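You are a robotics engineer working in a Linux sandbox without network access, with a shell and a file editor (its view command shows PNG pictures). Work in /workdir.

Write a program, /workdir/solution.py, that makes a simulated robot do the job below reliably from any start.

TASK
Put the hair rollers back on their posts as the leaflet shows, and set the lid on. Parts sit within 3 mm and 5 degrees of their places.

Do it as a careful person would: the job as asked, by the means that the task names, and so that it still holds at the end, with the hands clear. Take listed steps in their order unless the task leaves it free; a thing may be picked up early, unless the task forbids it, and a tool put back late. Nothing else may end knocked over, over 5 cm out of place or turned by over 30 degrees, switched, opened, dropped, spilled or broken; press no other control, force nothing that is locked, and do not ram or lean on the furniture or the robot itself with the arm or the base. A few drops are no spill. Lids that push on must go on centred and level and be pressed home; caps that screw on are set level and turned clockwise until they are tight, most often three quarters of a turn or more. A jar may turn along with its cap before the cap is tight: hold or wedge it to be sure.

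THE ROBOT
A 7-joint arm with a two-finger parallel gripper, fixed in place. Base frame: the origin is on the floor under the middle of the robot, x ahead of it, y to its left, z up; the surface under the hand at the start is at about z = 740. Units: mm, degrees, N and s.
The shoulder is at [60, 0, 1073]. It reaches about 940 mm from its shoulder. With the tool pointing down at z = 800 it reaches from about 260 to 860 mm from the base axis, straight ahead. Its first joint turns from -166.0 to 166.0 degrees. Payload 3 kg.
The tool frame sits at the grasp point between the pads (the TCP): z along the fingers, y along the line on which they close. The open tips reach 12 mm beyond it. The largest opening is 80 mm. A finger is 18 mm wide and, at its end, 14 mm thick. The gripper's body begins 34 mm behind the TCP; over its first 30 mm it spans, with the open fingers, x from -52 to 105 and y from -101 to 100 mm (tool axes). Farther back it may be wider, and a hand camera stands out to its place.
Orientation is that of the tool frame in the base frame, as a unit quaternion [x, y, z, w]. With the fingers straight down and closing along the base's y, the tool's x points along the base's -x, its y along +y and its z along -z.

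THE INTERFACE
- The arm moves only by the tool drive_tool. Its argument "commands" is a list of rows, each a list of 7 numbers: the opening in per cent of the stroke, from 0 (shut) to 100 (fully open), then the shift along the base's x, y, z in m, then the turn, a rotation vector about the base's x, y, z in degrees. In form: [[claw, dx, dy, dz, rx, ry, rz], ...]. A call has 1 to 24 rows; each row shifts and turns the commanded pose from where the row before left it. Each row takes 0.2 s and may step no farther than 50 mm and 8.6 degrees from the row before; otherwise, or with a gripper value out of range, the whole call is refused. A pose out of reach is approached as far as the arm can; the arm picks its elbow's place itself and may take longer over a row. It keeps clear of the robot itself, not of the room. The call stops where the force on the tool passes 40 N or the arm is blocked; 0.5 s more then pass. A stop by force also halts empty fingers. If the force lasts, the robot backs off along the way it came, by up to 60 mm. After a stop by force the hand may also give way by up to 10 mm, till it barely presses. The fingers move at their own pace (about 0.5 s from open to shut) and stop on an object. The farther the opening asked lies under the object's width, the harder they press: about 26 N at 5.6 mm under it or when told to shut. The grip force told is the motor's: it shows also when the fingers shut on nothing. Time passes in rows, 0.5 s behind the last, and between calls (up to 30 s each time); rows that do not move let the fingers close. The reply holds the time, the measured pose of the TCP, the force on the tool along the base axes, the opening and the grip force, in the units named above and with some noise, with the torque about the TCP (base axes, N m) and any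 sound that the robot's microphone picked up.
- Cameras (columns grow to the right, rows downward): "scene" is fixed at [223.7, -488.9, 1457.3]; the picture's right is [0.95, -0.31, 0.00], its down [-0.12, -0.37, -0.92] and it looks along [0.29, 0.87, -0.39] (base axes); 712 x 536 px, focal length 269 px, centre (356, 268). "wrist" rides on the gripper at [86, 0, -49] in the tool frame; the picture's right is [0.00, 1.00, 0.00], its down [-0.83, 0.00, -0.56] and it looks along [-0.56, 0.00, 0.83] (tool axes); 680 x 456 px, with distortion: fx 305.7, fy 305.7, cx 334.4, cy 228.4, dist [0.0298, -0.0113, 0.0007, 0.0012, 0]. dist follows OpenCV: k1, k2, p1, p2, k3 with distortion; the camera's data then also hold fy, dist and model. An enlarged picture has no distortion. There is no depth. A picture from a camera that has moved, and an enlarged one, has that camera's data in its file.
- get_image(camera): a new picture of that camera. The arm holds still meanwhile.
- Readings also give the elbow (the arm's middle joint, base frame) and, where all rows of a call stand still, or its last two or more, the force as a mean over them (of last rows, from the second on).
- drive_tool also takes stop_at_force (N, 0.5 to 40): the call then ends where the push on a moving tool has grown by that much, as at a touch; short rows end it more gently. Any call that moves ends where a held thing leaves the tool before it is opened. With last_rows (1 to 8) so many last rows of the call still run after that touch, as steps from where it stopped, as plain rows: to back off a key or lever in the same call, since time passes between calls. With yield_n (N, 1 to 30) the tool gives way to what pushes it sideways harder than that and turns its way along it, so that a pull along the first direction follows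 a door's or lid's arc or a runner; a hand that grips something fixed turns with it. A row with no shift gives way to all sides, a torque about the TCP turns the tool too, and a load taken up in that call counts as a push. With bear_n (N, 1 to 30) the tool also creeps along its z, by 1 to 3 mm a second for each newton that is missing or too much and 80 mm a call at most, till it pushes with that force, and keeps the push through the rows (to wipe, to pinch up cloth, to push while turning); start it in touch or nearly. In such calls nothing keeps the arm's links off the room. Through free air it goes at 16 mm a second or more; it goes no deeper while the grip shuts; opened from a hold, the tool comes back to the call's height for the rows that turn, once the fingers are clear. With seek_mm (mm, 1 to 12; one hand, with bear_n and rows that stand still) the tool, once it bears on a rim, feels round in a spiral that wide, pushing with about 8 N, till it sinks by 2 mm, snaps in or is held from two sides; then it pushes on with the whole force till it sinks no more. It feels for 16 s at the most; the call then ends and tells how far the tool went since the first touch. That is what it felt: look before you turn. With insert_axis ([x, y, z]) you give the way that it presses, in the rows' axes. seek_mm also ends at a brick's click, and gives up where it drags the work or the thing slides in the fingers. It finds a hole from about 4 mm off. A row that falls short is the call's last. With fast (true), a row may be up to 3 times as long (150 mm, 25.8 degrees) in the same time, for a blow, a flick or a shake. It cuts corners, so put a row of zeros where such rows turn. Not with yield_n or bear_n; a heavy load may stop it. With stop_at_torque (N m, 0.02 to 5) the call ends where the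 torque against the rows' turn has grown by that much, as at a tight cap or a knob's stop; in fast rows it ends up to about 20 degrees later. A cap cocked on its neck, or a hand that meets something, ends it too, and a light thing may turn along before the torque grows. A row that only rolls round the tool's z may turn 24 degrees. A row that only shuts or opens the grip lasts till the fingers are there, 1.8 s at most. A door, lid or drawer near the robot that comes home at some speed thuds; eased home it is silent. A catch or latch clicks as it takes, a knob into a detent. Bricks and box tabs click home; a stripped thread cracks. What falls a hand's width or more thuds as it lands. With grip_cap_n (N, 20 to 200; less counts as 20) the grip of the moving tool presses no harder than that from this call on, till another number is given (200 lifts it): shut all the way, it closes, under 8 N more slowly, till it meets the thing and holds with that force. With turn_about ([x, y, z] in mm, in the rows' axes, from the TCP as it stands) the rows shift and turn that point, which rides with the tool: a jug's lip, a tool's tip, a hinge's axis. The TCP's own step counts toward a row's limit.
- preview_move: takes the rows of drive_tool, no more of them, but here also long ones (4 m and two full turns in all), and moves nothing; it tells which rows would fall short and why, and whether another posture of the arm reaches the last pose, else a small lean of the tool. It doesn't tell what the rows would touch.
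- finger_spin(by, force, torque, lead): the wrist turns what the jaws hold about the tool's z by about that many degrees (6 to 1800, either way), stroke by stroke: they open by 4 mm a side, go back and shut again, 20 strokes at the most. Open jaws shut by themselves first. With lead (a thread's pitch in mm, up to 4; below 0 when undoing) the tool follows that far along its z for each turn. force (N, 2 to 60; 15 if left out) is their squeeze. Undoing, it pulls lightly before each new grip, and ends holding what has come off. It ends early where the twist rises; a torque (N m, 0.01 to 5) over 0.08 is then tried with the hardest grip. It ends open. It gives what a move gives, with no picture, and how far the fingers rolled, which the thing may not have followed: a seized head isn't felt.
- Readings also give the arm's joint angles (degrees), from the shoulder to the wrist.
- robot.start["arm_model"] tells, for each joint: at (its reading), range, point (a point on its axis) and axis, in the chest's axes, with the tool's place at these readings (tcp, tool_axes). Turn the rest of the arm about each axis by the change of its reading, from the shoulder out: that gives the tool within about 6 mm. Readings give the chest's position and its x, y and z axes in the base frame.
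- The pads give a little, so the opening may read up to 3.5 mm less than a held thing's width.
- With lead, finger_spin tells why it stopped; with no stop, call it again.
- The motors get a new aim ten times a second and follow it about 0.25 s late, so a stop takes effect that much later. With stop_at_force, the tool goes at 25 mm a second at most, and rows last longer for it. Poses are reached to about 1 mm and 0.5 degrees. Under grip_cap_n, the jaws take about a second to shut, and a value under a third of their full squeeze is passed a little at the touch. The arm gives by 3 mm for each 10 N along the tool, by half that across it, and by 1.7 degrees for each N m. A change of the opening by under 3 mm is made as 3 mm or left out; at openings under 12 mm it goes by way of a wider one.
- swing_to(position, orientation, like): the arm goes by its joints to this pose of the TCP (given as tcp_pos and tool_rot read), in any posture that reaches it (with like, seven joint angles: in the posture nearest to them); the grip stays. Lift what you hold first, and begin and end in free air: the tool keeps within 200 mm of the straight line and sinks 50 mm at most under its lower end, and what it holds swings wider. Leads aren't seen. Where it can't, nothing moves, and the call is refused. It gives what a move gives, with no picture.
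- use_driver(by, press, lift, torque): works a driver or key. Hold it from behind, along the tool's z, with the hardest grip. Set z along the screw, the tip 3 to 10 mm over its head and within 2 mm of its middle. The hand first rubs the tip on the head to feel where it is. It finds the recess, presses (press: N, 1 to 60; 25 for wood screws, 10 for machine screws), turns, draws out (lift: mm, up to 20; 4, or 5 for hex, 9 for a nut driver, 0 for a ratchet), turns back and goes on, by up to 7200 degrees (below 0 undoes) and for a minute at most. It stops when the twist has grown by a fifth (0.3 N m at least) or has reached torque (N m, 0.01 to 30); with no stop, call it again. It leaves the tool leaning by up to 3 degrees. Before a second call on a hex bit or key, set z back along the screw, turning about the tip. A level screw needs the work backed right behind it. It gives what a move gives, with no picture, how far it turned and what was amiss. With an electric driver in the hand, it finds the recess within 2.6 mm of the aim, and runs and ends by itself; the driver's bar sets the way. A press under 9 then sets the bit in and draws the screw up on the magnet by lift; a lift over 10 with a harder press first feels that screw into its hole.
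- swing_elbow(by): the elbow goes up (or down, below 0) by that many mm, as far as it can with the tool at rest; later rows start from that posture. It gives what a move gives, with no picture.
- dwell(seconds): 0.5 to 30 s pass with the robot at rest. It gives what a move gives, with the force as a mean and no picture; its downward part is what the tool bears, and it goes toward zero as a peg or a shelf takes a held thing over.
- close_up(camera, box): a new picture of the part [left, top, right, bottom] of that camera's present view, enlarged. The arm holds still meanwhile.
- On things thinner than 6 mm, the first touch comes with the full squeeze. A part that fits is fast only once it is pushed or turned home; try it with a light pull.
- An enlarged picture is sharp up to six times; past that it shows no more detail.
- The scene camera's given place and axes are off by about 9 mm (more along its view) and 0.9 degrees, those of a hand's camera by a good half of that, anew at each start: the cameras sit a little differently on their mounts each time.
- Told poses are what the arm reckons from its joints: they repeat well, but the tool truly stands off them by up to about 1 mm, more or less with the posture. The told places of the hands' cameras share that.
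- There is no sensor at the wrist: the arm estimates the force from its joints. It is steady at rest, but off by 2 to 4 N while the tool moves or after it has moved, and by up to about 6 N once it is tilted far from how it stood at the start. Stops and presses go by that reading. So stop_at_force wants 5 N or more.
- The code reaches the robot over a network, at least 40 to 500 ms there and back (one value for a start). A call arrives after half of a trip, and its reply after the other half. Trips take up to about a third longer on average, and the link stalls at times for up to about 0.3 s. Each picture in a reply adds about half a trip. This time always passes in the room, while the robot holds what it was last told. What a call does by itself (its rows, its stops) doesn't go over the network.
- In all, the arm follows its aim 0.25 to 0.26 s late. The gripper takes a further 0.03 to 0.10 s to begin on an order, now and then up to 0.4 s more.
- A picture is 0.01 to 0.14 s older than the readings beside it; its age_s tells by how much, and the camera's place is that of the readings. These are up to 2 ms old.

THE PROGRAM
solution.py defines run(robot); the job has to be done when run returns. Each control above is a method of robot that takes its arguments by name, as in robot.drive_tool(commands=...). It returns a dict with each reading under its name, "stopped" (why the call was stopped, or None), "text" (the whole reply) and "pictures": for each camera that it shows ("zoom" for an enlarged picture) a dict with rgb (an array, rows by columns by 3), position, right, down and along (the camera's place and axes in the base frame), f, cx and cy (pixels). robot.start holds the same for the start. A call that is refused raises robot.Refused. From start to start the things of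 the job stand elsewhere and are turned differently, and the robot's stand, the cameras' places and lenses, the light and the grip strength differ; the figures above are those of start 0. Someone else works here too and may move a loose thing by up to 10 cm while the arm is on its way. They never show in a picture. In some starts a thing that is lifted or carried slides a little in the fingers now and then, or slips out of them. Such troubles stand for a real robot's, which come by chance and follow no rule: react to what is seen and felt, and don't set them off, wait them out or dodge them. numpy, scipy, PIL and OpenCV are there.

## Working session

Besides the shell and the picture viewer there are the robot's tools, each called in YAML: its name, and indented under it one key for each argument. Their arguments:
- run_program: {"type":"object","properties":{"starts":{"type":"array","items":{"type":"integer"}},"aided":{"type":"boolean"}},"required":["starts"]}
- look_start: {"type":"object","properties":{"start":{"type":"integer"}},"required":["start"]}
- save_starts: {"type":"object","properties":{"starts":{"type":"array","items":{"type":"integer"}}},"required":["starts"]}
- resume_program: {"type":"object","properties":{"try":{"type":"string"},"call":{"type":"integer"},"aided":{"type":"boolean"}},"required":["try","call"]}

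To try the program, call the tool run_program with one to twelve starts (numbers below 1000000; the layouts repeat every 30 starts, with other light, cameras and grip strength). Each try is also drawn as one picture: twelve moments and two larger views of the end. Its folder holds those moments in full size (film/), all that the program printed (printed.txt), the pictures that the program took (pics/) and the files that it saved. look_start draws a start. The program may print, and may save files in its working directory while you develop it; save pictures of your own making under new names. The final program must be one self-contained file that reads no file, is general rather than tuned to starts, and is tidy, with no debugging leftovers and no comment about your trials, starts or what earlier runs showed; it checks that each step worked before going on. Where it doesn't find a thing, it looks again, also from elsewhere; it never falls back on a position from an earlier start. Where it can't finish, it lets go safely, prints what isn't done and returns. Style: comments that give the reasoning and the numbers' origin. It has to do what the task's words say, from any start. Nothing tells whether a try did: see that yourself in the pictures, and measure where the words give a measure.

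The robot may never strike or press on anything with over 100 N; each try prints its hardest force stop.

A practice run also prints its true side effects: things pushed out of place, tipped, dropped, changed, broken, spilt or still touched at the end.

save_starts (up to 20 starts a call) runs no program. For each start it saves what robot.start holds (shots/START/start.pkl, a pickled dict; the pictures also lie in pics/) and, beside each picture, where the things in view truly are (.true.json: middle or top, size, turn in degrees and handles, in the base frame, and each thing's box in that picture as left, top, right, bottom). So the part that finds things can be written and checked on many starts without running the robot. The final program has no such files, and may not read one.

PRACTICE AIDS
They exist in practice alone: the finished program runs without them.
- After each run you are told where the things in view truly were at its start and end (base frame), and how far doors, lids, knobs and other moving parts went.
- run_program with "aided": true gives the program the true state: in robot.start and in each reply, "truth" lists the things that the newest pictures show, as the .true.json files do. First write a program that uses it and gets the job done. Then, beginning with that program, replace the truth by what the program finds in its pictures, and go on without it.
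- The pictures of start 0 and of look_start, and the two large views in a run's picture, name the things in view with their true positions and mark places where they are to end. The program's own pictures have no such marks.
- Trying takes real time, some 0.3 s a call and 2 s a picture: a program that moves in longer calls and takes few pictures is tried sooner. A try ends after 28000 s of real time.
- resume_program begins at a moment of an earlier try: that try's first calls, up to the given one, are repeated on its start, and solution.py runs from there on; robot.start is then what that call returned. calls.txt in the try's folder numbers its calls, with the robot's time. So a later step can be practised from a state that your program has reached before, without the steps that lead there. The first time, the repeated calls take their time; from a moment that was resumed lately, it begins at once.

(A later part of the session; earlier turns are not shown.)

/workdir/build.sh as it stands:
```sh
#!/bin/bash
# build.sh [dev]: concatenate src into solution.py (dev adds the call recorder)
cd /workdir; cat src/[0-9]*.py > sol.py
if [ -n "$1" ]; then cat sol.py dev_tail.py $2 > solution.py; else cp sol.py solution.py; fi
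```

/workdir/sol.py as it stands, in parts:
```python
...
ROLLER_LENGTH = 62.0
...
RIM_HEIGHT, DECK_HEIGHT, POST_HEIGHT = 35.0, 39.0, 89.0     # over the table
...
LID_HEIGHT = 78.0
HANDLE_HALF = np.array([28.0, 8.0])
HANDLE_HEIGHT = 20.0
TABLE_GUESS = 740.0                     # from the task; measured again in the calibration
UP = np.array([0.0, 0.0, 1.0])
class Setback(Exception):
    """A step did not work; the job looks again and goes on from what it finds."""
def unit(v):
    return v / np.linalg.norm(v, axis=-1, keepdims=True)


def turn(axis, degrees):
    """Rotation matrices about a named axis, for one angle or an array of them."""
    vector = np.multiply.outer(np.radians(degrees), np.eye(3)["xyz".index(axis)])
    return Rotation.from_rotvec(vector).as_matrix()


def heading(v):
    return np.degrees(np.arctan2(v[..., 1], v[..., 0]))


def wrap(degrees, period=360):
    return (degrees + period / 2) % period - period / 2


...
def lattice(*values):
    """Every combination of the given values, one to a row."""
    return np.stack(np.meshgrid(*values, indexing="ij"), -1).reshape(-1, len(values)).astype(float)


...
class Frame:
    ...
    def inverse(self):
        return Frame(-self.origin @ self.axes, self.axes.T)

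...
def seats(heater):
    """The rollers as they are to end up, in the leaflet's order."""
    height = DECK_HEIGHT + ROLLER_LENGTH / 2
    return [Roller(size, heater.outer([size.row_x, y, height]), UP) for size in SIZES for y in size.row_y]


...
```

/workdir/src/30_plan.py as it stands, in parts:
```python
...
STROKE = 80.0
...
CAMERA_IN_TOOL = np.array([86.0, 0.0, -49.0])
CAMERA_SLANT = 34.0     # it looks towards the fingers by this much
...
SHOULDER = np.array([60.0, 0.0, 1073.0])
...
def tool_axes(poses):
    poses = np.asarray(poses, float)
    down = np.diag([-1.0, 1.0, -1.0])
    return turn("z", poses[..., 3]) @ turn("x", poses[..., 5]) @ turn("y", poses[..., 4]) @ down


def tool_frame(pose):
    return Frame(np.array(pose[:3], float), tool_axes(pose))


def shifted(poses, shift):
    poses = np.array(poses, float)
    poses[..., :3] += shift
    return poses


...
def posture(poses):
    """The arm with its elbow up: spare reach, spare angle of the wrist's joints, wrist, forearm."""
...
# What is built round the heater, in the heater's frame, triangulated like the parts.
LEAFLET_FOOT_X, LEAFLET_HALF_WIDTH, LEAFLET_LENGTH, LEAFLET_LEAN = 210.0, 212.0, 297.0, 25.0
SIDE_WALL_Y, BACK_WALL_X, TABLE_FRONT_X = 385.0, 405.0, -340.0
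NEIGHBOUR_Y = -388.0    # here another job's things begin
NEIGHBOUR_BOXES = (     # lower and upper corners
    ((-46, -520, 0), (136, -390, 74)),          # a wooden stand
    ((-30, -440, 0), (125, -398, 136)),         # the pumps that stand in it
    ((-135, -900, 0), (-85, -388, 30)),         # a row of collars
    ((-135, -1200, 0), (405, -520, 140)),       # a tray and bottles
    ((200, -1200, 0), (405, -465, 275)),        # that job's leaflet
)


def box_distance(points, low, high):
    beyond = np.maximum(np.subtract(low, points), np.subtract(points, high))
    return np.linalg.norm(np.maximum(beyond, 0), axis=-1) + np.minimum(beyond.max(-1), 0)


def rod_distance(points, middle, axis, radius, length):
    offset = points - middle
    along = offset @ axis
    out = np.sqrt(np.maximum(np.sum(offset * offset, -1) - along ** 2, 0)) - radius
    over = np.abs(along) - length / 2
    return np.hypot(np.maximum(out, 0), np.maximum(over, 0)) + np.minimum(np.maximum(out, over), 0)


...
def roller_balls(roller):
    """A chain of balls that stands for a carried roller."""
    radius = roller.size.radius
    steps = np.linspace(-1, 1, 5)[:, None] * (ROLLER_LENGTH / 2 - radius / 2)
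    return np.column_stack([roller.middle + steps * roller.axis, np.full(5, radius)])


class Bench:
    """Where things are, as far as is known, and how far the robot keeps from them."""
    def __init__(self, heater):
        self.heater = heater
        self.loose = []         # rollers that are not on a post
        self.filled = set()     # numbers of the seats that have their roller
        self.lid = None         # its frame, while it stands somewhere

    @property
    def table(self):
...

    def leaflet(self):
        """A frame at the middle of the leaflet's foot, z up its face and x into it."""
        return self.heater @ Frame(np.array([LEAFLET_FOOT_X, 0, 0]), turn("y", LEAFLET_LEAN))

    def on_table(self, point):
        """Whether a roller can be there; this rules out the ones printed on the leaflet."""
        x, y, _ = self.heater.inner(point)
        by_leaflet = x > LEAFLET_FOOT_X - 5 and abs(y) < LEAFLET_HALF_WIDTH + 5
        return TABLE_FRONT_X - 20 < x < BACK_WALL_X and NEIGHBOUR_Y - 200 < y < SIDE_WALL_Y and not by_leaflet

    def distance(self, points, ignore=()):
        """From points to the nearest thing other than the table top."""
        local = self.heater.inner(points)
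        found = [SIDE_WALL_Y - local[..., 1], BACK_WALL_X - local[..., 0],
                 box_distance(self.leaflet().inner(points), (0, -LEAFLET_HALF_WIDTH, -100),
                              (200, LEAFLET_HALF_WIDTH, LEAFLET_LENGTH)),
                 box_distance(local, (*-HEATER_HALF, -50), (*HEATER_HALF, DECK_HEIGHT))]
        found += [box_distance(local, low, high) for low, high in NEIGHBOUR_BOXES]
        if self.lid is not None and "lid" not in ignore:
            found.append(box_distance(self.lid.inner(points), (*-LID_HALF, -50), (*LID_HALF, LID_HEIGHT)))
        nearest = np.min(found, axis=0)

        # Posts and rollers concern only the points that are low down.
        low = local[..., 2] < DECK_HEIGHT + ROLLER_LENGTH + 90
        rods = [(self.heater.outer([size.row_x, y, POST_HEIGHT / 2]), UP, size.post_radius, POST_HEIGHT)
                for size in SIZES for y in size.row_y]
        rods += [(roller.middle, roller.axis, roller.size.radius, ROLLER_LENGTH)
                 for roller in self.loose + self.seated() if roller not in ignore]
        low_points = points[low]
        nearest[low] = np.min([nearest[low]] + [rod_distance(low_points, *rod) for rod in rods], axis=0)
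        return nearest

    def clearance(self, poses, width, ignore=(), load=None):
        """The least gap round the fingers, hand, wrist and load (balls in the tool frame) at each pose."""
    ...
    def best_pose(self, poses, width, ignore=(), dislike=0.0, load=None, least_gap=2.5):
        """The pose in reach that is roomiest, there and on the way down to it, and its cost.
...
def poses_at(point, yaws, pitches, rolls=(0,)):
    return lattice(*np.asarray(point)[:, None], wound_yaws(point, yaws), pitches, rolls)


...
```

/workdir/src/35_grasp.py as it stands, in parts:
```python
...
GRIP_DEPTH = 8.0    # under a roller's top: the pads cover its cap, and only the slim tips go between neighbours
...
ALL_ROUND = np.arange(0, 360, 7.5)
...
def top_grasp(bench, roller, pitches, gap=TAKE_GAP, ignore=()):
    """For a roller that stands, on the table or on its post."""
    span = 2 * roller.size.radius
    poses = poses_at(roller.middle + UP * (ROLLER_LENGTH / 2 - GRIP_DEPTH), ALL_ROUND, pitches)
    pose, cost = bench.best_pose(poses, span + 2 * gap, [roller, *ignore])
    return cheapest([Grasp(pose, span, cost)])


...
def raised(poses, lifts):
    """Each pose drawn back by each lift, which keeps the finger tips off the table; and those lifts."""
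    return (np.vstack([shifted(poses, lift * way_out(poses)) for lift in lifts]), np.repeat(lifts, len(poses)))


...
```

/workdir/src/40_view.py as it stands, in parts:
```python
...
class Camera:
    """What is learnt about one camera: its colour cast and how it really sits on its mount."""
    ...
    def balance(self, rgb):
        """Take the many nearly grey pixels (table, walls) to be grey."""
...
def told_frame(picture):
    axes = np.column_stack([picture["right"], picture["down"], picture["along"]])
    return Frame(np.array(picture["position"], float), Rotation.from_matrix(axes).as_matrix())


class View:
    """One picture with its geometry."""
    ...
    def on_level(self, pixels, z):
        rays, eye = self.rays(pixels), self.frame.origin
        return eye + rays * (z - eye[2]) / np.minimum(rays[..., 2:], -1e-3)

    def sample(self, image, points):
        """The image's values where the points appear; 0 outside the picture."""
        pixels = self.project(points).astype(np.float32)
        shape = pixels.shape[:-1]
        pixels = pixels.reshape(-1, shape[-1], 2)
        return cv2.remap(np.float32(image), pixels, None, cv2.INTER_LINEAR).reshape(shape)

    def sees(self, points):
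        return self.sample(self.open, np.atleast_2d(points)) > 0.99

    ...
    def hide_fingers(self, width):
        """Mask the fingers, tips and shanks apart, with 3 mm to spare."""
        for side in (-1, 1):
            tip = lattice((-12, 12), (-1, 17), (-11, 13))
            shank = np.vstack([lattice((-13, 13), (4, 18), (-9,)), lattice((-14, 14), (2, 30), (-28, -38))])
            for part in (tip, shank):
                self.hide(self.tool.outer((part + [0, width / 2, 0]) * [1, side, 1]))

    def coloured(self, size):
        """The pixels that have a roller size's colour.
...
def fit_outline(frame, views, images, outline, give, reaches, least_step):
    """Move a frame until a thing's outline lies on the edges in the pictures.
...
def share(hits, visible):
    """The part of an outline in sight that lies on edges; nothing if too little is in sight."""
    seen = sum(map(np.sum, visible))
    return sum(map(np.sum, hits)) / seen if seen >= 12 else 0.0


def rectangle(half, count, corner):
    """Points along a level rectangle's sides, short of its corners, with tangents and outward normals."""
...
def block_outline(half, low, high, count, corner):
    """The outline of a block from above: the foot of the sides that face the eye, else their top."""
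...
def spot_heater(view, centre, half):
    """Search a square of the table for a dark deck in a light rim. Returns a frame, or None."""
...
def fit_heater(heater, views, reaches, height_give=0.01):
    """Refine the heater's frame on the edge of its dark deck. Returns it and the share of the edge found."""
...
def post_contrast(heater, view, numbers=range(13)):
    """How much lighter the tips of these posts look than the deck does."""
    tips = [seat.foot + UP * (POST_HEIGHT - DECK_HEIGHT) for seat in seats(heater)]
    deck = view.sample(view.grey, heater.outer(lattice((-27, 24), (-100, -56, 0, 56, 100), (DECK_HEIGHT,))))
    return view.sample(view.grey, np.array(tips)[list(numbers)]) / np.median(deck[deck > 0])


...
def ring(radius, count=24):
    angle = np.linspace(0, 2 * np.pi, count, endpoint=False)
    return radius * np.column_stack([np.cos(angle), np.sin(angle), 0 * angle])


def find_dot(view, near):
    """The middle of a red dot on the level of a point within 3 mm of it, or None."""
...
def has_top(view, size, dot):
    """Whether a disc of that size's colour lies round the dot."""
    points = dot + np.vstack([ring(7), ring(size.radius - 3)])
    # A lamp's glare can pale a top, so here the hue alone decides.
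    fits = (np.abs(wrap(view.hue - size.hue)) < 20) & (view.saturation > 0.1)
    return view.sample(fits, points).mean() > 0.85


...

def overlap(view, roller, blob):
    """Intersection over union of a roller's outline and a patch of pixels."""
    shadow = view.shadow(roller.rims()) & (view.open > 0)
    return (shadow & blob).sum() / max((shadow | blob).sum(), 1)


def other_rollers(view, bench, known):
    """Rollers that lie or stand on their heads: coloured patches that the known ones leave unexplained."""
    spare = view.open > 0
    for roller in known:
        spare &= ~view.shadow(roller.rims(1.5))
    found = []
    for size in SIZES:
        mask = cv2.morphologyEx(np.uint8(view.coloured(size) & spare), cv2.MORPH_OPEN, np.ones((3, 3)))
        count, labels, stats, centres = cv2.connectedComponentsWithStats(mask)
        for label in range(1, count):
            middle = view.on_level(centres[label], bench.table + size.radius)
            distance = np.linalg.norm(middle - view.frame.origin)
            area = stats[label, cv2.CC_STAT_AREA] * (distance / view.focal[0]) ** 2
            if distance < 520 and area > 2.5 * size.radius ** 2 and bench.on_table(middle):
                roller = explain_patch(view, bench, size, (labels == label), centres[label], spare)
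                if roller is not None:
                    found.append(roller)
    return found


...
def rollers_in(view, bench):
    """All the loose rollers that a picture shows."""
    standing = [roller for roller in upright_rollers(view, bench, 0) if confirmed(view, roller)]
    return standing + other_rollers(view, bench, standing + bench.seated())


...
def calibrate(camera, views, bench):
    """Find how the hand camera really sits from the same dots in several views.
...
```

View /workdir/v/c.png

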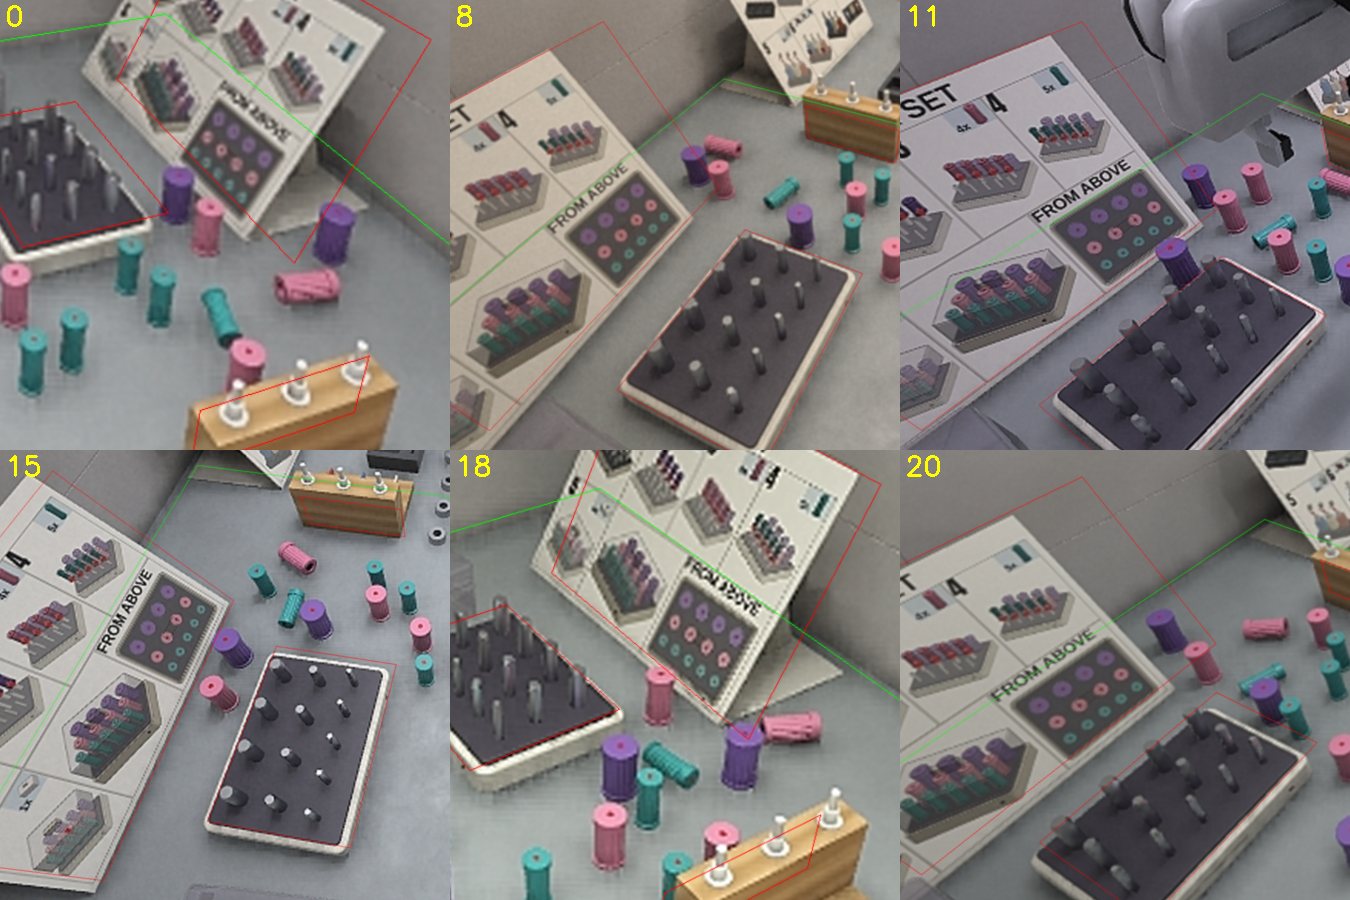

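```bash
cd /workdir
python3 - <<'E'
s=open('src/30_plan.py').read()
s=s.replace('''LEAFLET_FOOT_X, LEAFLET_HALF_WIDTH, LEAFLET_LENGTH, LEAFLET_LEAN = 210.0, 212.0, 297.0, 25.0
''','''LEAFLET_HALF_WIDTH, LEAFLET_LENGTH, LEAFLET_LEAN = 210.0, 297.0, 25.0      # an A3 board that leans back
LEAFLET_NEAR_X = 210.0  # about here its foot is looked for
''')
s=s.replace('''    ((200, -1200, 0), (405, -465, 275)),        # that job's leaflet
)
''',''')
''')
s=s.replace('''        self.lid = None         # its frame, while it stands somewhere
''','''        self.lid = None         # its frame, while it stands somewhere
        self.leaflet = None     # at the middle of its foot, z up its face and x into it
''')
s=s.replace('''    def leaflet(self):
        """A frame at the middle of the leaflet's foot, z up its face and x into it."""
        return self.heater @ Frame(np.array([LEAFLET_FOOT_X, 0, 0]), turn("y", LEAFLET_LEAN))
''','''    def leaning(self, x, y):
        return self.heater @ Frame(np.array([x, y, 0.0]), turn("y", LEAFLET_LEAN))

    def boards(self):
        """The leaning boards as (frame, half width). One that isn't located is taken to fill its whole stretch."""
        ours = (self.leaflet, LEAFLET_HALF_WIDTH + 2) if self.leaflet else (self.leaning(LEAFLET_NEAR_X - 20, 0), 350)
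        return ours, (self.leaning(LEAFLET_NEAR_X, NEIGHBOUR_Y - 420), 400)
''')
s=s.replace('''        by_leaflet = x > LEAFLET_FOOT_X - 5 and abs(y) < LEAFLET_HALF_WIDTH + 5
        return TABLE_FRONT_X - 20 < x < BACK_WALL_X and NEIGHBOUR_Y - 200 < y < SIDE_WALL_Y and not by_leaflet
''','''        for board, half in self.boards():
            depth, aside, _ = board.inner([point[0], point[1], self.table])
            if depth > -5 and abs(aside) < half + 3:
                return False
        return TABLE_FRONT_X - 20 < x < BACK_WALL_X and NEIGHBOUR_Y - 200 < y < SIDE_WALL_Y
''')
s=s.replace('''                 box_distance(self.leaflet().inner(points), (0, -LEAFLET_HALF_WIDTH, -100),
                              (200, LEAFLET_HALF_WIDTH, LEAFLET_LENGTH)),
''','')
s=s.replace('''        found += [box_distance(local, low, high) for low, high in NEIGHBOUR_BOXES]
''','''        found += [box_distance(local, low, high) for low, high in NEIGHBOUR_BOXES]
        found += [box_distance(board.inner(points), (0, -half, -100), (200, half, LEAFLET_LENGTH))
                  for board, half in self.boards()]
''')
open('src/30_plan.py','w').write(s)
s=open('src/35_grasp.py').read()
s=s.replace('''    poses = poses_at(roller.middle + UP * (ROLLER_LENGTH / 2 - GRIP_DEPTH), ALL_ROUND, pitches)
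    pose, cost = bench.best_pose(poses, span + 2 * gap, [roller, *ignore])
''','''    poses = poses_at(roller.middle + UP * (ROLLER_LENGTH / 2 - GRIP_DEPTH), ALL_ROUND, pitches)
    poses, lifts = raised(poses, (0, 4))
    pose, cost = bench.best_pose(poses, span + 2 * gap, [roller, *ignore], lifts)
''')
s+='''def viewpoint(bench, target, yaws, slant, distance):
    """A pose that shows the target from that far, with the camera looking about that way.

    slant is the sight line's angle from straight down. The target is kept in the part
    of the picture that the fingers leave free. Returns None if there is no such pose.
    """
    yaws = np.atleast_1d(yaws)
    poses, dislike = [], []
    for swing, more_slant in lattice((0, -15, 15, -35, 35, -60, 60), (0, -10, 10, 20)):
        sight = np.radians(slant + more_slant)
        some = poses_at(target, yaws + swing, np.arange(-20, 41, 10))
        off_centre = np.abs(slant + more_slant - (CAMERA_SLANT - 8 - some[:, 4]))
        some = some[off_centre < 17]
        level = turn("z", some[:, 3])[..., 0]
        eye = -distance * (np.sin(sight) * level - np.cos(sight) * UP)
        poses.append(shifted(some, eye - tool_axes(some) @ CAMERA_IN_TOOL))
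        dislike.append(0.25 * abs(swing) + 0.4 * abs(more_slant) + 0.15 * off_centre[off_centre < 17])
    return bench.best_pose(np.vstack(poses), STROKE, dislike=np.concatenate(dislike), least_gap=15)[0]


def between(start, goal, stride, twist=6.0):
    """Evenly spaced poses from just after start to goal."""
    turned = np.linalg.norm(goal[3:] - start[3:]) * 1.2     # a bound on the true turn at the pitches used
    count = int(np.ceil(max(np.linalg.norm(goal[:3] - start[:3]) / stride, turned / twist, 1)))
    return np.linspace(start, goal, count + 1)[1:]


def route(bench, start, goal, height, width, load=None):
    """Way points: up to that height over the table, across, and down to the goal.

    Where the hand would brush something as it turns, it first draws back towards the robot.
    """
    def aloft(pose):
        return shifted(pose, UP * max(bench.table + height - pose[2], 0))

    def drawn_in(pose, by):
        return shifted(pose, -by * unit((pose[:3] - SHOULDER) * [1, 1, 0]))

    first, last = aloft(start), aloft(goal)
    best = None
    for out, back, higher in sorted(lattice((0, 90, 180), (0, 90, 180), (0, 70)), key=sum):
        way = [first, shifted(drawn_in(first, out), higher * UP), shifted(drawn_in(last, back), higher * UP), last]
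        poses = np.vstack([between(a, b, 25, 10) for a, b in zip(way, way[1:])])
        spare, spare_angle, _, _ = posture(poses)
        gaps = bench.clearance(poses, width, load=load)
        # Nothing on the way should be tighter than the ends are anyway.
        margin = min(np.min(values - min(wish, values[0], values[-1]))
                     for values, wish in ((gaps, 25), (spare, 15), (spare_angle, 12)))
        if best is None or margin > best[0]:
            best = margin, way
        if margin > -1:
            break
    return best[1] + [goal]


'''
open('src/35_grasp.py','w').write(s)
s=open('src/40_view.py').read()
a=s.index('def overlap('); b=s.index('def other_rollers')
s=s[:a]+s[b:]
s+='''def end_mark(view, roller):
    """+1 if the picture shows that the dot is at the roller's supposed top, -1 if at its foot, else 0."""
    frame = roller.frame()
    eye = frame.inner(view.frame.origin)
    end = np.sign(eye[2])
    face = UP * end * ROLLER_LENGTH / 2
    middle = frame.outer(face + np.vstack([ring(0.7, 6), ring(1.5, 8)]))
    brim = frame.outer(face + ring(roller.size.radius - 3))
    if end * unit(eye - face)[2] < 0.45 or not view.sees(brim).all():
        return 0
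    if view.sample(view.coloured(roller.size), brim).mean() < 0.7:      # something else is in front of it
        return 0
    inner, outer = (np.array([np.median(view.sample(view.rgb[..., k], points)) for k in range(3)])
                    for points in (middle, brim))
    # The dot is as red as any roller or redder, with little blue; the hole is a darker shade of the roller.
    if inner[0] > 0.72 * outer[0] and inner[0] > 1.9 * inner[2]:
        return int(end)
    return -int(end) if inner.sum() < 0.72 * outer.sum() and inner[0] < 0.72 * outer[0] else 0


# ---------------------------------------------------------------------------------
# The leaflet and the lid. Both are found by their cream colour on a bluish grey ground.
# ---------------------------------------------------------------------------------


def creaminess(view):
    return view.grey + 3 * (view.rgb[..., 0] - view.rgb[..., 2])


def leaflet_outline(_eye=None):
    points, tangents, normals = rectangle((LEAFLET_LENGTH / 2, LEAFLET_HALF_WIDTH), 20, 8)
    upright = np.array([[0, 0, 1], [0, 1, 0], [1, 0, 0]])
    return points @ upright + UP * LEAFLET_LENGTH / 2, tangents @ upright, normals @ upright


def find_leaflet(view, bench):
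    """The leaflet's frame, searched for behind the heater, or None."""
    image = np.minimum(creaminess(view), 1.1 * np.percentile(creaminess(view), 90))
    points, _, normals = leaflet_outline()
    places = [bench.leaning(LEAFLET_NEAR_X + x, y) for x, y in lattice(np.arange(-80, 81, 5), np.arange(-170, 171, 5))]
    inside, outside = (np.array([place.outer(points + by * normals) for place in places]) for by in (-4, 5))
    steps = np.clip(view.sample(image, inside) - view.sample(image, outside), -40, 40)
    best = places[np.sum(steps * view.sees(inside) * view.sees(outside), axis=1).argmax()]
    give = np.array([6, 10, 2, 0.2, 2, 2])
    leaflet, hits, visible = fit_outline(best, [view], [image], leaflet_outline, give, (7, 5, 4), 12)
    return leaflet if share(hits, visible) > 0.4 else None


def fit_lid(lid, views, give, reaches):
    """Refine the clear lid's frame on its opaque handle. Returns it and the share of the outline found."""
    handle = lid @ Frame.level(UP * LID_HEIGHT, 0)
    outline = block_outline(HANDLE_HALF, 0, HANDLE_HEIGHT, 12, 4)
    handle, hits, visible = fit_outline(handle, views, [creaminess(view) for view in views], outline,
                                        np.array(give, float), reaches, 15)
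    return handle @ Frame.level(-UP * LID_HEIGHT, 0), share(hits, visible)


def find_lid(view, bench, floor=0.0):
    """The frame of a lid that stands that high over the table, or None."""
    warm = (np.abs(view.hue - 36) < 22) & (view.saturation > 0.09) & (view.saturation < 0.4) & (view.value > 60)
    mask = cv2.morphologyEx(np.uint8(warm & (view.open > 0)), cv2.MORPH_OPEN, np.ones((3, 3)))
    count, labels, stats, centres = cv2.connectedComponentsWithStats(mask)
    box = lattice(*(HANDLE_HALF[:, None] * [-1, 1]), (LID_HEIGHT, LID_HEIGHT + HANDLE_HEIGHT))
    best, found = 1.1, None
    for label in range(1, count):
        middle = view.on_level(centres[label], bench.table + floor + LID_HEIGHT + HANDLE_HEIGHT / 2)
        area = stats[label, cv2.CC_STAT_AREA] * (np.linalg.norm(middle - view.frame.origin) / view.focal[0]) ** 2
        if not (500 < area < 4000 and bench.on_table(middle)):      # its top is 900 mm2, and its sides add to that
            continue

        def match(lid, blob=(labels == label)):
            shadow = view.shadow(lid.outer(box))
            return (shadow & blob).sum() / (shadow | blob).sum()

        guess = max((Frame.level([*middle[:2], bench.table + floor], yaw) for yaw in range(0, 180, 10)), key=match)
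        lid, on_edges = fit_lid(guess, [view], (10, 10, 0.01, 0.001, 0.001, 10), (6, 4, 3, 2))
        if match(lid) + on_edges > best:
            best, found = match(lid) + on_edges, lid
    return found


'''
open('src/40_view.py','w').write(s)
E
cat > src/60_arm.py <<'E'
# ---------------------------------------------------------------------------------
# The arm
# ---------------------------------------------------------------------------------


class Arm:
    """Moves by poses, and takes pictures with the hand camera."""

    def __init__(self, robot):
        self.robot = robot
        self.camera = Camera()
        self.claw = 100.0
        self.note(robot.start)
        self.mount = tool_frame(self.pose).inverse() @ told_frame(robot.start["pictures"]["wrist"])

    def note(self, reply):
        self.width, self.joints = reply["gripper_width"], reply["joint angles"]
        self.force = np.array(reply["force"], float)
        self.locate(Frame(np.array(reply["tcp_pos"], float), Rotation.from_quat(reply["tool_rot"]).as_matrix()))

    def locate(self, tool):
        yaw, roll, pitch = Rotation.from_matrix(tool.axes @ np.diag([-1, 1, -1])).as_euler("ZXY", degrees=True)
        wound = heading(tool.origin - SHOULDER) - self.joints[6]
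        self.pose = np.array([*tool.origin, wound + wrap(yaw - wound), pitch, roll])

    def send(self, rows, **options):
        """Run rows in calls of 24 at most. Returns why they were stopped, or None."""
        for first in range(0, len(rows), 24):
            commands = [[self.claw, *map(float, row)] for row in rows[first:first + 24]]
            reply = self.robot.drive_tool(commands=commands, **options)
            self.note(reply)
            if reply["stopped"]:
                return reply["stopped"]
        return None

    def drive(self, way, stride=40.0, rest=0, **options):
        """Go through the way points. Returns why the arm was stopped, or None."""
        poses = [self.pose]
        for goal in way:
            if np.abs(goal - poses[-1]).max() > 0.05:
                poses.extend(between(poses[-1], np.asarray(goal), stride))
        poses = np.array(poses)
        axes = tool_axes(poses)
        turns = [Rotation.from_matrix(b @ a.T).as_rotvec(degrees=True) for a, b in zip(axes, axes[1:])]
        rows = [np.r_[step / 1000, twist] for step, twist in zip(np.diff(poses[:, :3], axis=0), turns)]
        return self.send(rows + [np.zeros(6)] * rest, **options)

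    def move(self, way, stride=40.0):
        """Go through free air, and check that the arm got there."""
        stopped = self.drive(way, stride, rest=1)
        miss = np.abs(self.pose - way[-1])
        if not stopped and (miss[:3].max() > 2.5 or miss[3:].max() > 1.5) and miss.max() < 30:
            stopped = self.drive(way[-1:], stride, rest=1)
            miss = np.abs(self.pose - way[-1])
        if stopped or miss[:3].max() > 5 or miss[3:].max() > 3:
            raise Setback(f"the arm did not get where it was sent ({stopped or np.round(miss)})")

    def feel(self, goal, force):
        """Go slowly towards a pose until the push has grown by force. Returns how far short the tool ends."""
        start = self.pose
        stopped = self.drive([goal], stride=5.0, stop_at_force=force)
        return stopped, (goal - self.pose)[:3] @ unit((goal - start)[:3])

    def open_to(self, width):
        self.claw = float(np.clip(100 * width / STROKE, 0, 100))
        self.send([np.zeros(6)] * 2)

    def holds(self, span):
        """Whether the fingers stand as they do on a part that wide: the pads give by up to 3.5 mm."""
        return self.claw == 0 and span - 6 < self.width < span + 2.5

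    def view(self, picture):
        tool = told_frame(picture) @ self.mount.inverse()
        view = View(picture, self.camera, tool)
        view.hide_fingers(self.width)
        return view

    def look(self):
        view = self.view(self.robot.get_image(camera="wrist")["pictures"]["wrist"])
        self.locate(view.tool)      # the camera's pose is told more finely, and later, than the tool's
        return view


E
cat > src/80_job.py <<'E'
# ---------------------------------------------------------------------------------
# The job
# ---------------------------------------------------------------------------------

CARRY_HEIGHT = 185.0    # of the TCP over the table: a carried roller clears the seated ones by 30 mm
HOVER = 65.0            # over a grasp, for the last look at it
# Looks over the table as (x, y, yaw, slant, distance) in the heater's frame. They cover it from
# the front edge to the leaflet, and from all sides, which is what the calibration needs.
ROUND_OF_LOOKS = ((0, -10, 0, 15, 270), (-130, -200, -10, 15, 290), (20, -240, -70, 25, 280),
                  (170, -240, -10, 20, 270), (40, -200, 70, 25, 290), (90, -110, 150, 15, 270))


class Job:
    def __init__(self, robot):
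        self.robot, self.arm = robot, Arm(robot)
        self.bench = None
        self.held = None        # the roller in the fingers, in the tool frame
        self.span = 0.0

    # ----- getting about

    def travel(self, goal, height=CARRY_HEIGHT, load=None):
        if self.held:
            load = roller_balls(self.held)
        width = max(self.arm.width, self.arm.claw * STROKE / 100)
        self.arm.move(route(self.bench, self.arm.pose, goal, height, width, load), 40.0 if load is None else 30.0)

    def look_at(self, target, yaws, slant, distance):
        pose = viewpoint(self.bench, target, yaws, slant, distance)
        if pose is None:
            raise Setback("there is no pose to look from")
        self.travel(pose)
        return self.arm.look()

    # ----- finding things

    def heater_guesses(self):
        """Where the heater seems to be: in the first pictures, then in a sweep of the hand round the robot."""
        pictures = self.robot.start["pictures"]
        scene = Camera()
        yield spot_heater(View(pictures["scene"], scene), (250, 250), 650)
        view = self.arm.view(pictures["wrist"])
        yield spot_heater(view, view.frame.origin, 550)
        for bearing in (30, 65, 100, -5, -40):
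            # This close to the robot and this high the hand is clear of the bench, wherever that is.
            goal = np.array([*(SHOULDER + turn("z", bearing) @ [400, 0, 20]), bearing, 0, 0])
            self.arm.move([goal])
            view = self.arm.look()
            yield spot_heater(view, view.frame.origin, 550)

    def find_heater(self):
        for guess in self.heater_guesses():
            if guess is None:
                continue
            # Its x axis is first taken to point away from the robot; the posts then tell.
            away = guess.axes[:, 0] @ (guess.origin - SHOULDER) > 0
            self.bench = Bench(Frame.level(guess.origin, guess.yaw + 180 * (not away)))
            view = self.look_at(guess.outer(UP * DECK_HEIGHT), self.bench.heater.yaw, 25, 330)
            self.arm.camera.balance(view.rgb)
            near = spot_heater(view, guess.origin, 120)
            if near is None:
                continue
            heater, found = fit_heater(near, [view], (8, 5, 3), height_give=5)
            if found > 0.5:
                ways = [Frame.level([*heater.origin[:2], TABLE_GUESS], heater.yaw + flip) for flip in (0, 180)]
                self.bench = Bench(max(ways, key=lambda way: post_contrast(way, view).sum()))
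                return
        raise Setback("the heater is not to be seen")

    def find_leaflet(self):
        bench = self.bench
        for aside, distance in ((0, 450), (-100, 400), (80, 500)):
            view = self.look_at(bench.heater.outer([LEAFLET_NEAR_X, aside, 50]), bench.heater.yaw, 50, distance)
            bench.leaflet = find_leaflet(view, bench)
            if bench.leaflet:
                return view

    def look_round(self, shift=(0, 0)):
        heater = self.bench.heater
        return [self.look_at(heater.outer([x + shift[0], y + shift[1], 40]), heater.yaw + yaw, slant, distance)
                for x, y, yaw, slant, distance in ROUND_OF_LOOKS]

    def set_up(self):
        """Find the heater, leaflet, lid and rollers, and calibrate the camera on the way."""
        self.find_heater()
        bench, camera = self.bench, self.arm.camera
        leaflet_view = self.find_leaflet()
        views = []
        for shift in ((0, 0), (-50, 40)):
            views += self.look_round(shift)
            calibrate(camera, views, bench)
            dots, miss = calibrate(camera, views, bench)      # once more, as the dots are now found better
            if miss < 0.6:
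                break
        else:
            raise Setback("the camera could not be calibrated")
        over_table = dots[:, 2] - ROLLER_LENGTH
        table = np.median(np.where(over_table > bench.table + DECK_HEIGHT / 2, over_table - DECK_HEIGHT, over_table))
        heater = Frame.level([*bench.heater.origin[:2], table], bench.heater.yaw)
        bench.heater, found = fit_heater(heater, views, (10, 6, 3, 2))
        if found < 0.5:
            raise Setback("the heater's edge does not fit the pictures")
        if leaflet_view:
            bench.leaflet = find_leaflet(leaflet_view, bench) or bench.leaflet
        self.take_stock(views)
        self.find_lid()

    def take_stock(self, views):
        """List the loose rollers afresh from several views."""
        bench = self.bench
        bench.filled = {number for number, seat in enumerate(seats(bench.heater))
                        if any(is_seated(view, seat) for view in views)}
        sightings = [(view, roller) for view in views for roller in rollers_in(view, bench)]
        # Dots are surer than outlines, and near sightings surer than far ones.
        sightings.sort(key=lambda s: (not s[1].top_known, np.linalg.norm(s[1].middle - s[0].frame.origin)))
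        bench.loose = []
        for _, roller in sightings:
            if not any(in_each_other(roller, other) for other in bench.loose) and not denied(views, roller, bench):
                bench.loose.append(roller)

    def update(self, view):
        """Bring the list of loose rollers up to date with one more picture."""
        bench = self.bench
        seen = rollers_in(view, bench)
        kept = [old for old in bench.loose
                if not any(in_each_other(old, new) for new in seen) and not denied([view], old, bench)]
        for new in seen:
            old = same_roller(new, bench.loose)
            if old and old.top_known and not new.top_known:
                new.axis, new.top_known = new.axis * np.sign(new.axis @ old.axis), True
        bench.loose = kept + seen

    def find_lid(self):
        bench = self.bench
        places = [] if bench.lid is None else [bench.heater.inner(bench.lid.origin)[:2]]
        for x, y in places + [(-20, 240), (-170, 200), (-200, -50), (60, -250)]:
            view = self.look_at(bench.heater.outer([x, y, LID_HEIGHT]), bench.heater.yaw, 30, 270)
            lid = find_lid(view, bench)
            if lid:
                bench.lid = lid
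                return
        bench.lid = None


E
cat >> src/40_view.py <<'E'
def is_seated(view, seat):
    """Whether the picture shows a dot of the right roller where it is when the roller is home."""
    dot = find_dot(view, seat.top)
    return dot is not None and np.linalg.norm(dot - seat.top) < 2.5 and has_top(view, seat.size, dot)


def in_each_other(a, b):
    spine = a.middle + np.linspace(-20, 20, 5)[:, None] * a.axis
    return rod_distance(spine, b.middle, b.axis, b.size.radius, ROLLER_LENGTH).min() < a.size.radius / 2


def same_roller(roller, others):
    """The one of the others that is this roller, unmoved but for errors of measurement, or None."""
    return next((other for other in others if other.size is roller.size and abs(other.axis @ roller.axis) > 0.97
                 and np.linalg.norm(other.middle - roller.middle) < 8), None)


def denied(views, roller, bench):
    """Whether most pictures with a free sight of its place show no such colour there."""
    spine = roller.middle + np.linspace(-20, 20, 5)[:, None] * roller.axis
    votes = []
    for view in views:
        sight = spine[:, None] + np.linspace(0.03, 0.6, 40)[:, None] * (view.frame.origin - spine[:, None])
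        free = view.sees(spine) & (bench.distance(sight, [roller]).min(axis=1) > 2)
        if free.sum() >= 3 and np.linalg.norm(roller.middle - view.frame.origin) < 520:
            votes.append(view.sample(view.coloured(roller.size), spine[free]).mean() < 0.5)
    return len(votes) > 0 and np.mean(votes) > 0.5


E
cat > dev_tail.py <<'E'


# ---- dev recorder
import pickle as _pk, traceback as _tb
class _Rec:
    def __init__(s, robot):
        s.r=robot; s.start=robot.start; s.Refused=robot.Refused; s.log=[]
    def __getattr__(s, name):
        f=getattr(s.r,name)
        def call(**kw):
            out=f(**kw); o=dict(out); o['pictures']={c:{k:v for k,v in p.items() if k!='rgb'} for c,p in out.get('pictures',{}).items()}
            s.log.append((name,kw,o))
            if out.get('stopped'): print(f'   [call {len(s.log)} stopped: {out["stopped"]}]')
            return out
        return call
def _wrap(body):
    def run(robot):
        rec=_Rec(robot)
        try: body(rec)
        finally:
            st=dict(robot.start); st['pictures']={c:{k:v for k,v in p.items() if k!='rgb'} for c,p in st.get('pictures',{}).items()}
            _pk.dump((st,rec.log),open('log.pkl','wb'))
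    return run
if 'run' in globals(): run=_wrap(run)
E
cat > dev_survey.py <<'E'
def _survey(robot):
    j=Job(robot); j.set_up(); b=j.bench
    print(j.arm.camera.error.round(2), b.heater.origin.round(1), round(b.heater.yaw,2), len(b.loose), b.lid and b.lid.origin.round(), b.leaflet and b.heater.inner(b.leaflet.origin).round())
run=_wrap(_survey)
E
cat > replay.py <<'E'
import pickle, cv2, numpy as np, glob
class End(Exception): pass
def _rgb(run,n,cam): return cv2.imread(f'runs/{run}/pics/{n:03d}_{cam}.png')[...,::-1].copy()
def load(run):
    st,log=pickle.load(open(f'runs/{run}/log.pkl','rb'))
    for c,p in st['pictures'].items(): p['rgb']=_rgb(run,0,c)
    return st,log
class Fake:
    Refused=type('Refused',(Exception,),{})
    def __init__(s,run,stop=None): s.run=run; s.start,s.log=load(run); s.n=0; s.stop=stop or len(s.log)
    def __getattr__(s,name):
        def call(**kw):
            if s.n>=s.stop: raise End('log over')
            nm,k,o=s.log[s.n]; s.n+=1
            if nm!=name: raise End(f'call {s.n}: {nm} logged, {name} asked')
            o=dict(o); o['pictures']={c:dict(p,rgb=_rgb(s.run,s.n,c)) for c,p in o['pictures'].items()}
            return o
        return call
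def views(run,arm):
    """all wrist pictures of a run as (call number, View)"""
    st,log=load(run); out=[]
    for n,(nm,k,o) in enumerate(log,1):
        if 'gripper_width' in o: arm.width=o['gripper_width']
        for c,p in o['pictures'].items(): out.append((n,arm.view(dict(p,rgb=_rgb(run,n,c)))))
    return out
E
./build.sh dev dev_survey.py; python3 -c "import solution"
```

```text
(no output)
```

run_program:
  starts: [0,17]

```text
start 0: the program ran to its end; ended at 61 s after 19 calls; force stops 0; side effects: none; picture: runs/008_start0/film.png
truly, at the start (base frame, mm): large hair roller middle [431.0, 187.0, 771.0], turned 70.0 degrees; large hair roller middle [421.0, 106.0, 771.0], turned 81.0 degrees; large hair roller middle [783.0, 252.0, 771.0], turned 91.0 degrees; large hair roller middle [919.0, 133.0, 771.0], turned 117.0 degrees; medium hair roller middle [527.0, 161.0, 771.0], turned 72.0 degrees; medium hair roller middle [697.0, -2.0, 771.0], turned 77.0 degrees; medium hair roller middle [785.0, 188.0, 771.0], turned 118.0 degrees; medium hair roller middle [845.0, 87.0, 755.0], turned 80.0 degrees; small hair roller middle [510.0, 76.0, 771.0], turned 99.0 degrees; small hair roller middle [664.0, 161.0, 771.0], turned 93.0 degrees; small hair roller middle [559.0, 87.0, 771.0], turned 99.0 degrees; small hair roller middle [674.0, 110.0, 771.0], turned 59.0 degrees; small hair roller middle [732.0, 81.0, 752.0], turned -18.0 degrees; clear lid middle [536.0, 593.0, 789.0], turned 6.0 degrees; roller heater middle [635.0, 330.0, 784.0], turned -90.0 degrees
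truly, at the end (base frame, mm): large hair roller middle [431.0, 187.0, 771.0], turned 70.0 degrees; large hair roller middle [421.0, 106.0, 771.0], turned 81.0 degrees; large hair roller middle [783.0, 252.0, 771.0], turned 91.0 degrees; large hair roller middle [919.0, 133.0, 771.0], turned 117.0 degrees; medium hair roller middle [527.0, 161.0, 771.0], turned 72.0 degrees; medium hair roller middle [697.0, -2.0, 771.0], turned 77.0 degrees; medium hair roller middle [785.0, 188.0, 771.0], turned 118.0 degrees; medium hair roller middle [845.0, 87.0, 755.0], turned 80.0 degrees; small hair roller middle [510.0, 76.0, 771.0], turned 99.0 degrees; small hair roller middle [664.0, 161.0, 771.0], turned 93.0 degrees; small hair roller middle [559.0, 87.0, 771.0], turned 99.0 degrees; small hair roller middle [674.0, 110.0, 771.0], turned 59.0 degrees; small hair roller middle [732.0, 81.0, 752.0], turned -18.0 degrees; clear lid middle [536.0, 593.0, 789.0], turned 6.0 degrees; roller heater middle [635.0, 330.0, 784.0], turned -90.0 degrees; leaflet middle [928.0, 392.0, 873.0], turned -89.0 degrees
[-0.91 -2.01 -4.71  0.45  0.32 -0.29] [635.  331.  739.9] 0.07 13 [537. 594. 740.] [198.  62.   5.]

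start 17: the program crashed; ended at 40 s after 19 calls; force stops 0; side effects: none; picture: runs/008_start17/film.png
truly, at the start (base frame, mm): large hair roller middle [227.0, 457.0, 771.0], turned -154.0 degrees; large hair roller middle [365.0, 441.0, 771.0], turned -145.0 degrees; large hair roller middle [253.0, 666.0, 771.0], turned 168.0 degrees; large hair roller middle [323.0, 781.0, 771.0], turned -158.0 degrees; medium hair roller middle [250.0, 548.0, 771.0], turned -148.0 degrees; medium hair roller middle [427.0, 654.0, 771.0], turned -172.0 degrees; medium hair roller middle [156.0, 799.0, 771.0], turned -163.0 degrees; medium hair roller middle [403.0, 761.0, 755.0], turned -173.0 degrees; small hair roller middle [328.0, 573.0, 771.0], turned 142.0 degrees; small hair roller middle [135.0, 478.0, 771.0], turned 170.0 degrees; small hair roller middle [400.0, 502.0, 771.0], turned 168.0 degrees; small hair roller middle [317.0, 665.0, 771.0], turned -145.0 degrees; small hair roller middle [290.0, 721.0, 752.0], turned 81.0 degrees; clear lid middle [-185.0, 633.0, 789.0], turned 80.0 degrees
truly, at the end (base frame, mm): large hair roller middle [227.0, 457.0, 771.0], turned -154.0 degrees; large hair roller middle [365.0, 441.0, 771.0], turned -145.0 degrees; large hair roller middle [253.0, 666.0, 771.0], turned 168.0 degrees; large hair roller middle [323.0, 781.0, 771.0], turned -158.0 degrees; medium hair roller middle [250.0, 548.0, 771.0], turned -148.0 degrees; medium hair roller middle [427.0, 654.0, 771.0], turned -172.0 degrees; medium hair roller middle [156.0, 799.0, 771.0], turned -163.0 degrees; medium hair roller middle [403.0, 761.0, 755.0], turned -173.0 degrees; small hair roller middle [328.0, 573.0, 771.0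], turned 142.0 degrees; small hair roller middle [135.0, 478.0, 771.0], turned 170.0 degrees; small hair roller middle [400.0, 502.0, 771.0], turned 168.0 degrees; small hair roller middle [317.0, 665.0, 771.0], turned -145.0 degrees; small hair roller middle [290.0, 721.0, 752.0], turned 81.0 degrees; clear lid middle [-185.0, 633.0, 789.0], turned 80.0 degrees; roller heater middle [70.0, 635.0, 784.0], turned 0.0 degrees; leaflet middle [70.0, 934.0, 873.0], turned 0.0 degrees
Traceback (most recent call last):
  File "solution.py", line 1408, in run
    try: body(rec)
         ~~~~^^^^^
  File "solution.py", line 1415, in _survey
    j=Job(robot); j.set_up(); b=j.bench
                  ~~~~~~~~^^
  File "solution.py", line 1335, in set_up
    views += self.look_round(shift)
             ~~~~~~~~~~~~~~~^^^^^^^
  File "solution.py", line 1325, in look_round
    return [self.look_at(heater.outer([x + shift[0], y + shift[1], 40]), heater.yaw + yaw, slant, distance)
            ~~~~~~~~~~~~^^^^^^^^^^^^^^^^^^^^^^^^^^^^^^^^^^^^^^^^^^^^^^^^^^^^^^^^^^^^^^^^^^^^^^^^^^^^^^^^^^^
  File "solution.py", line 1276, in look_at
    raise Setback("there is no pose to look from")
<run_path>.Setback: there is no pose to look from
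```

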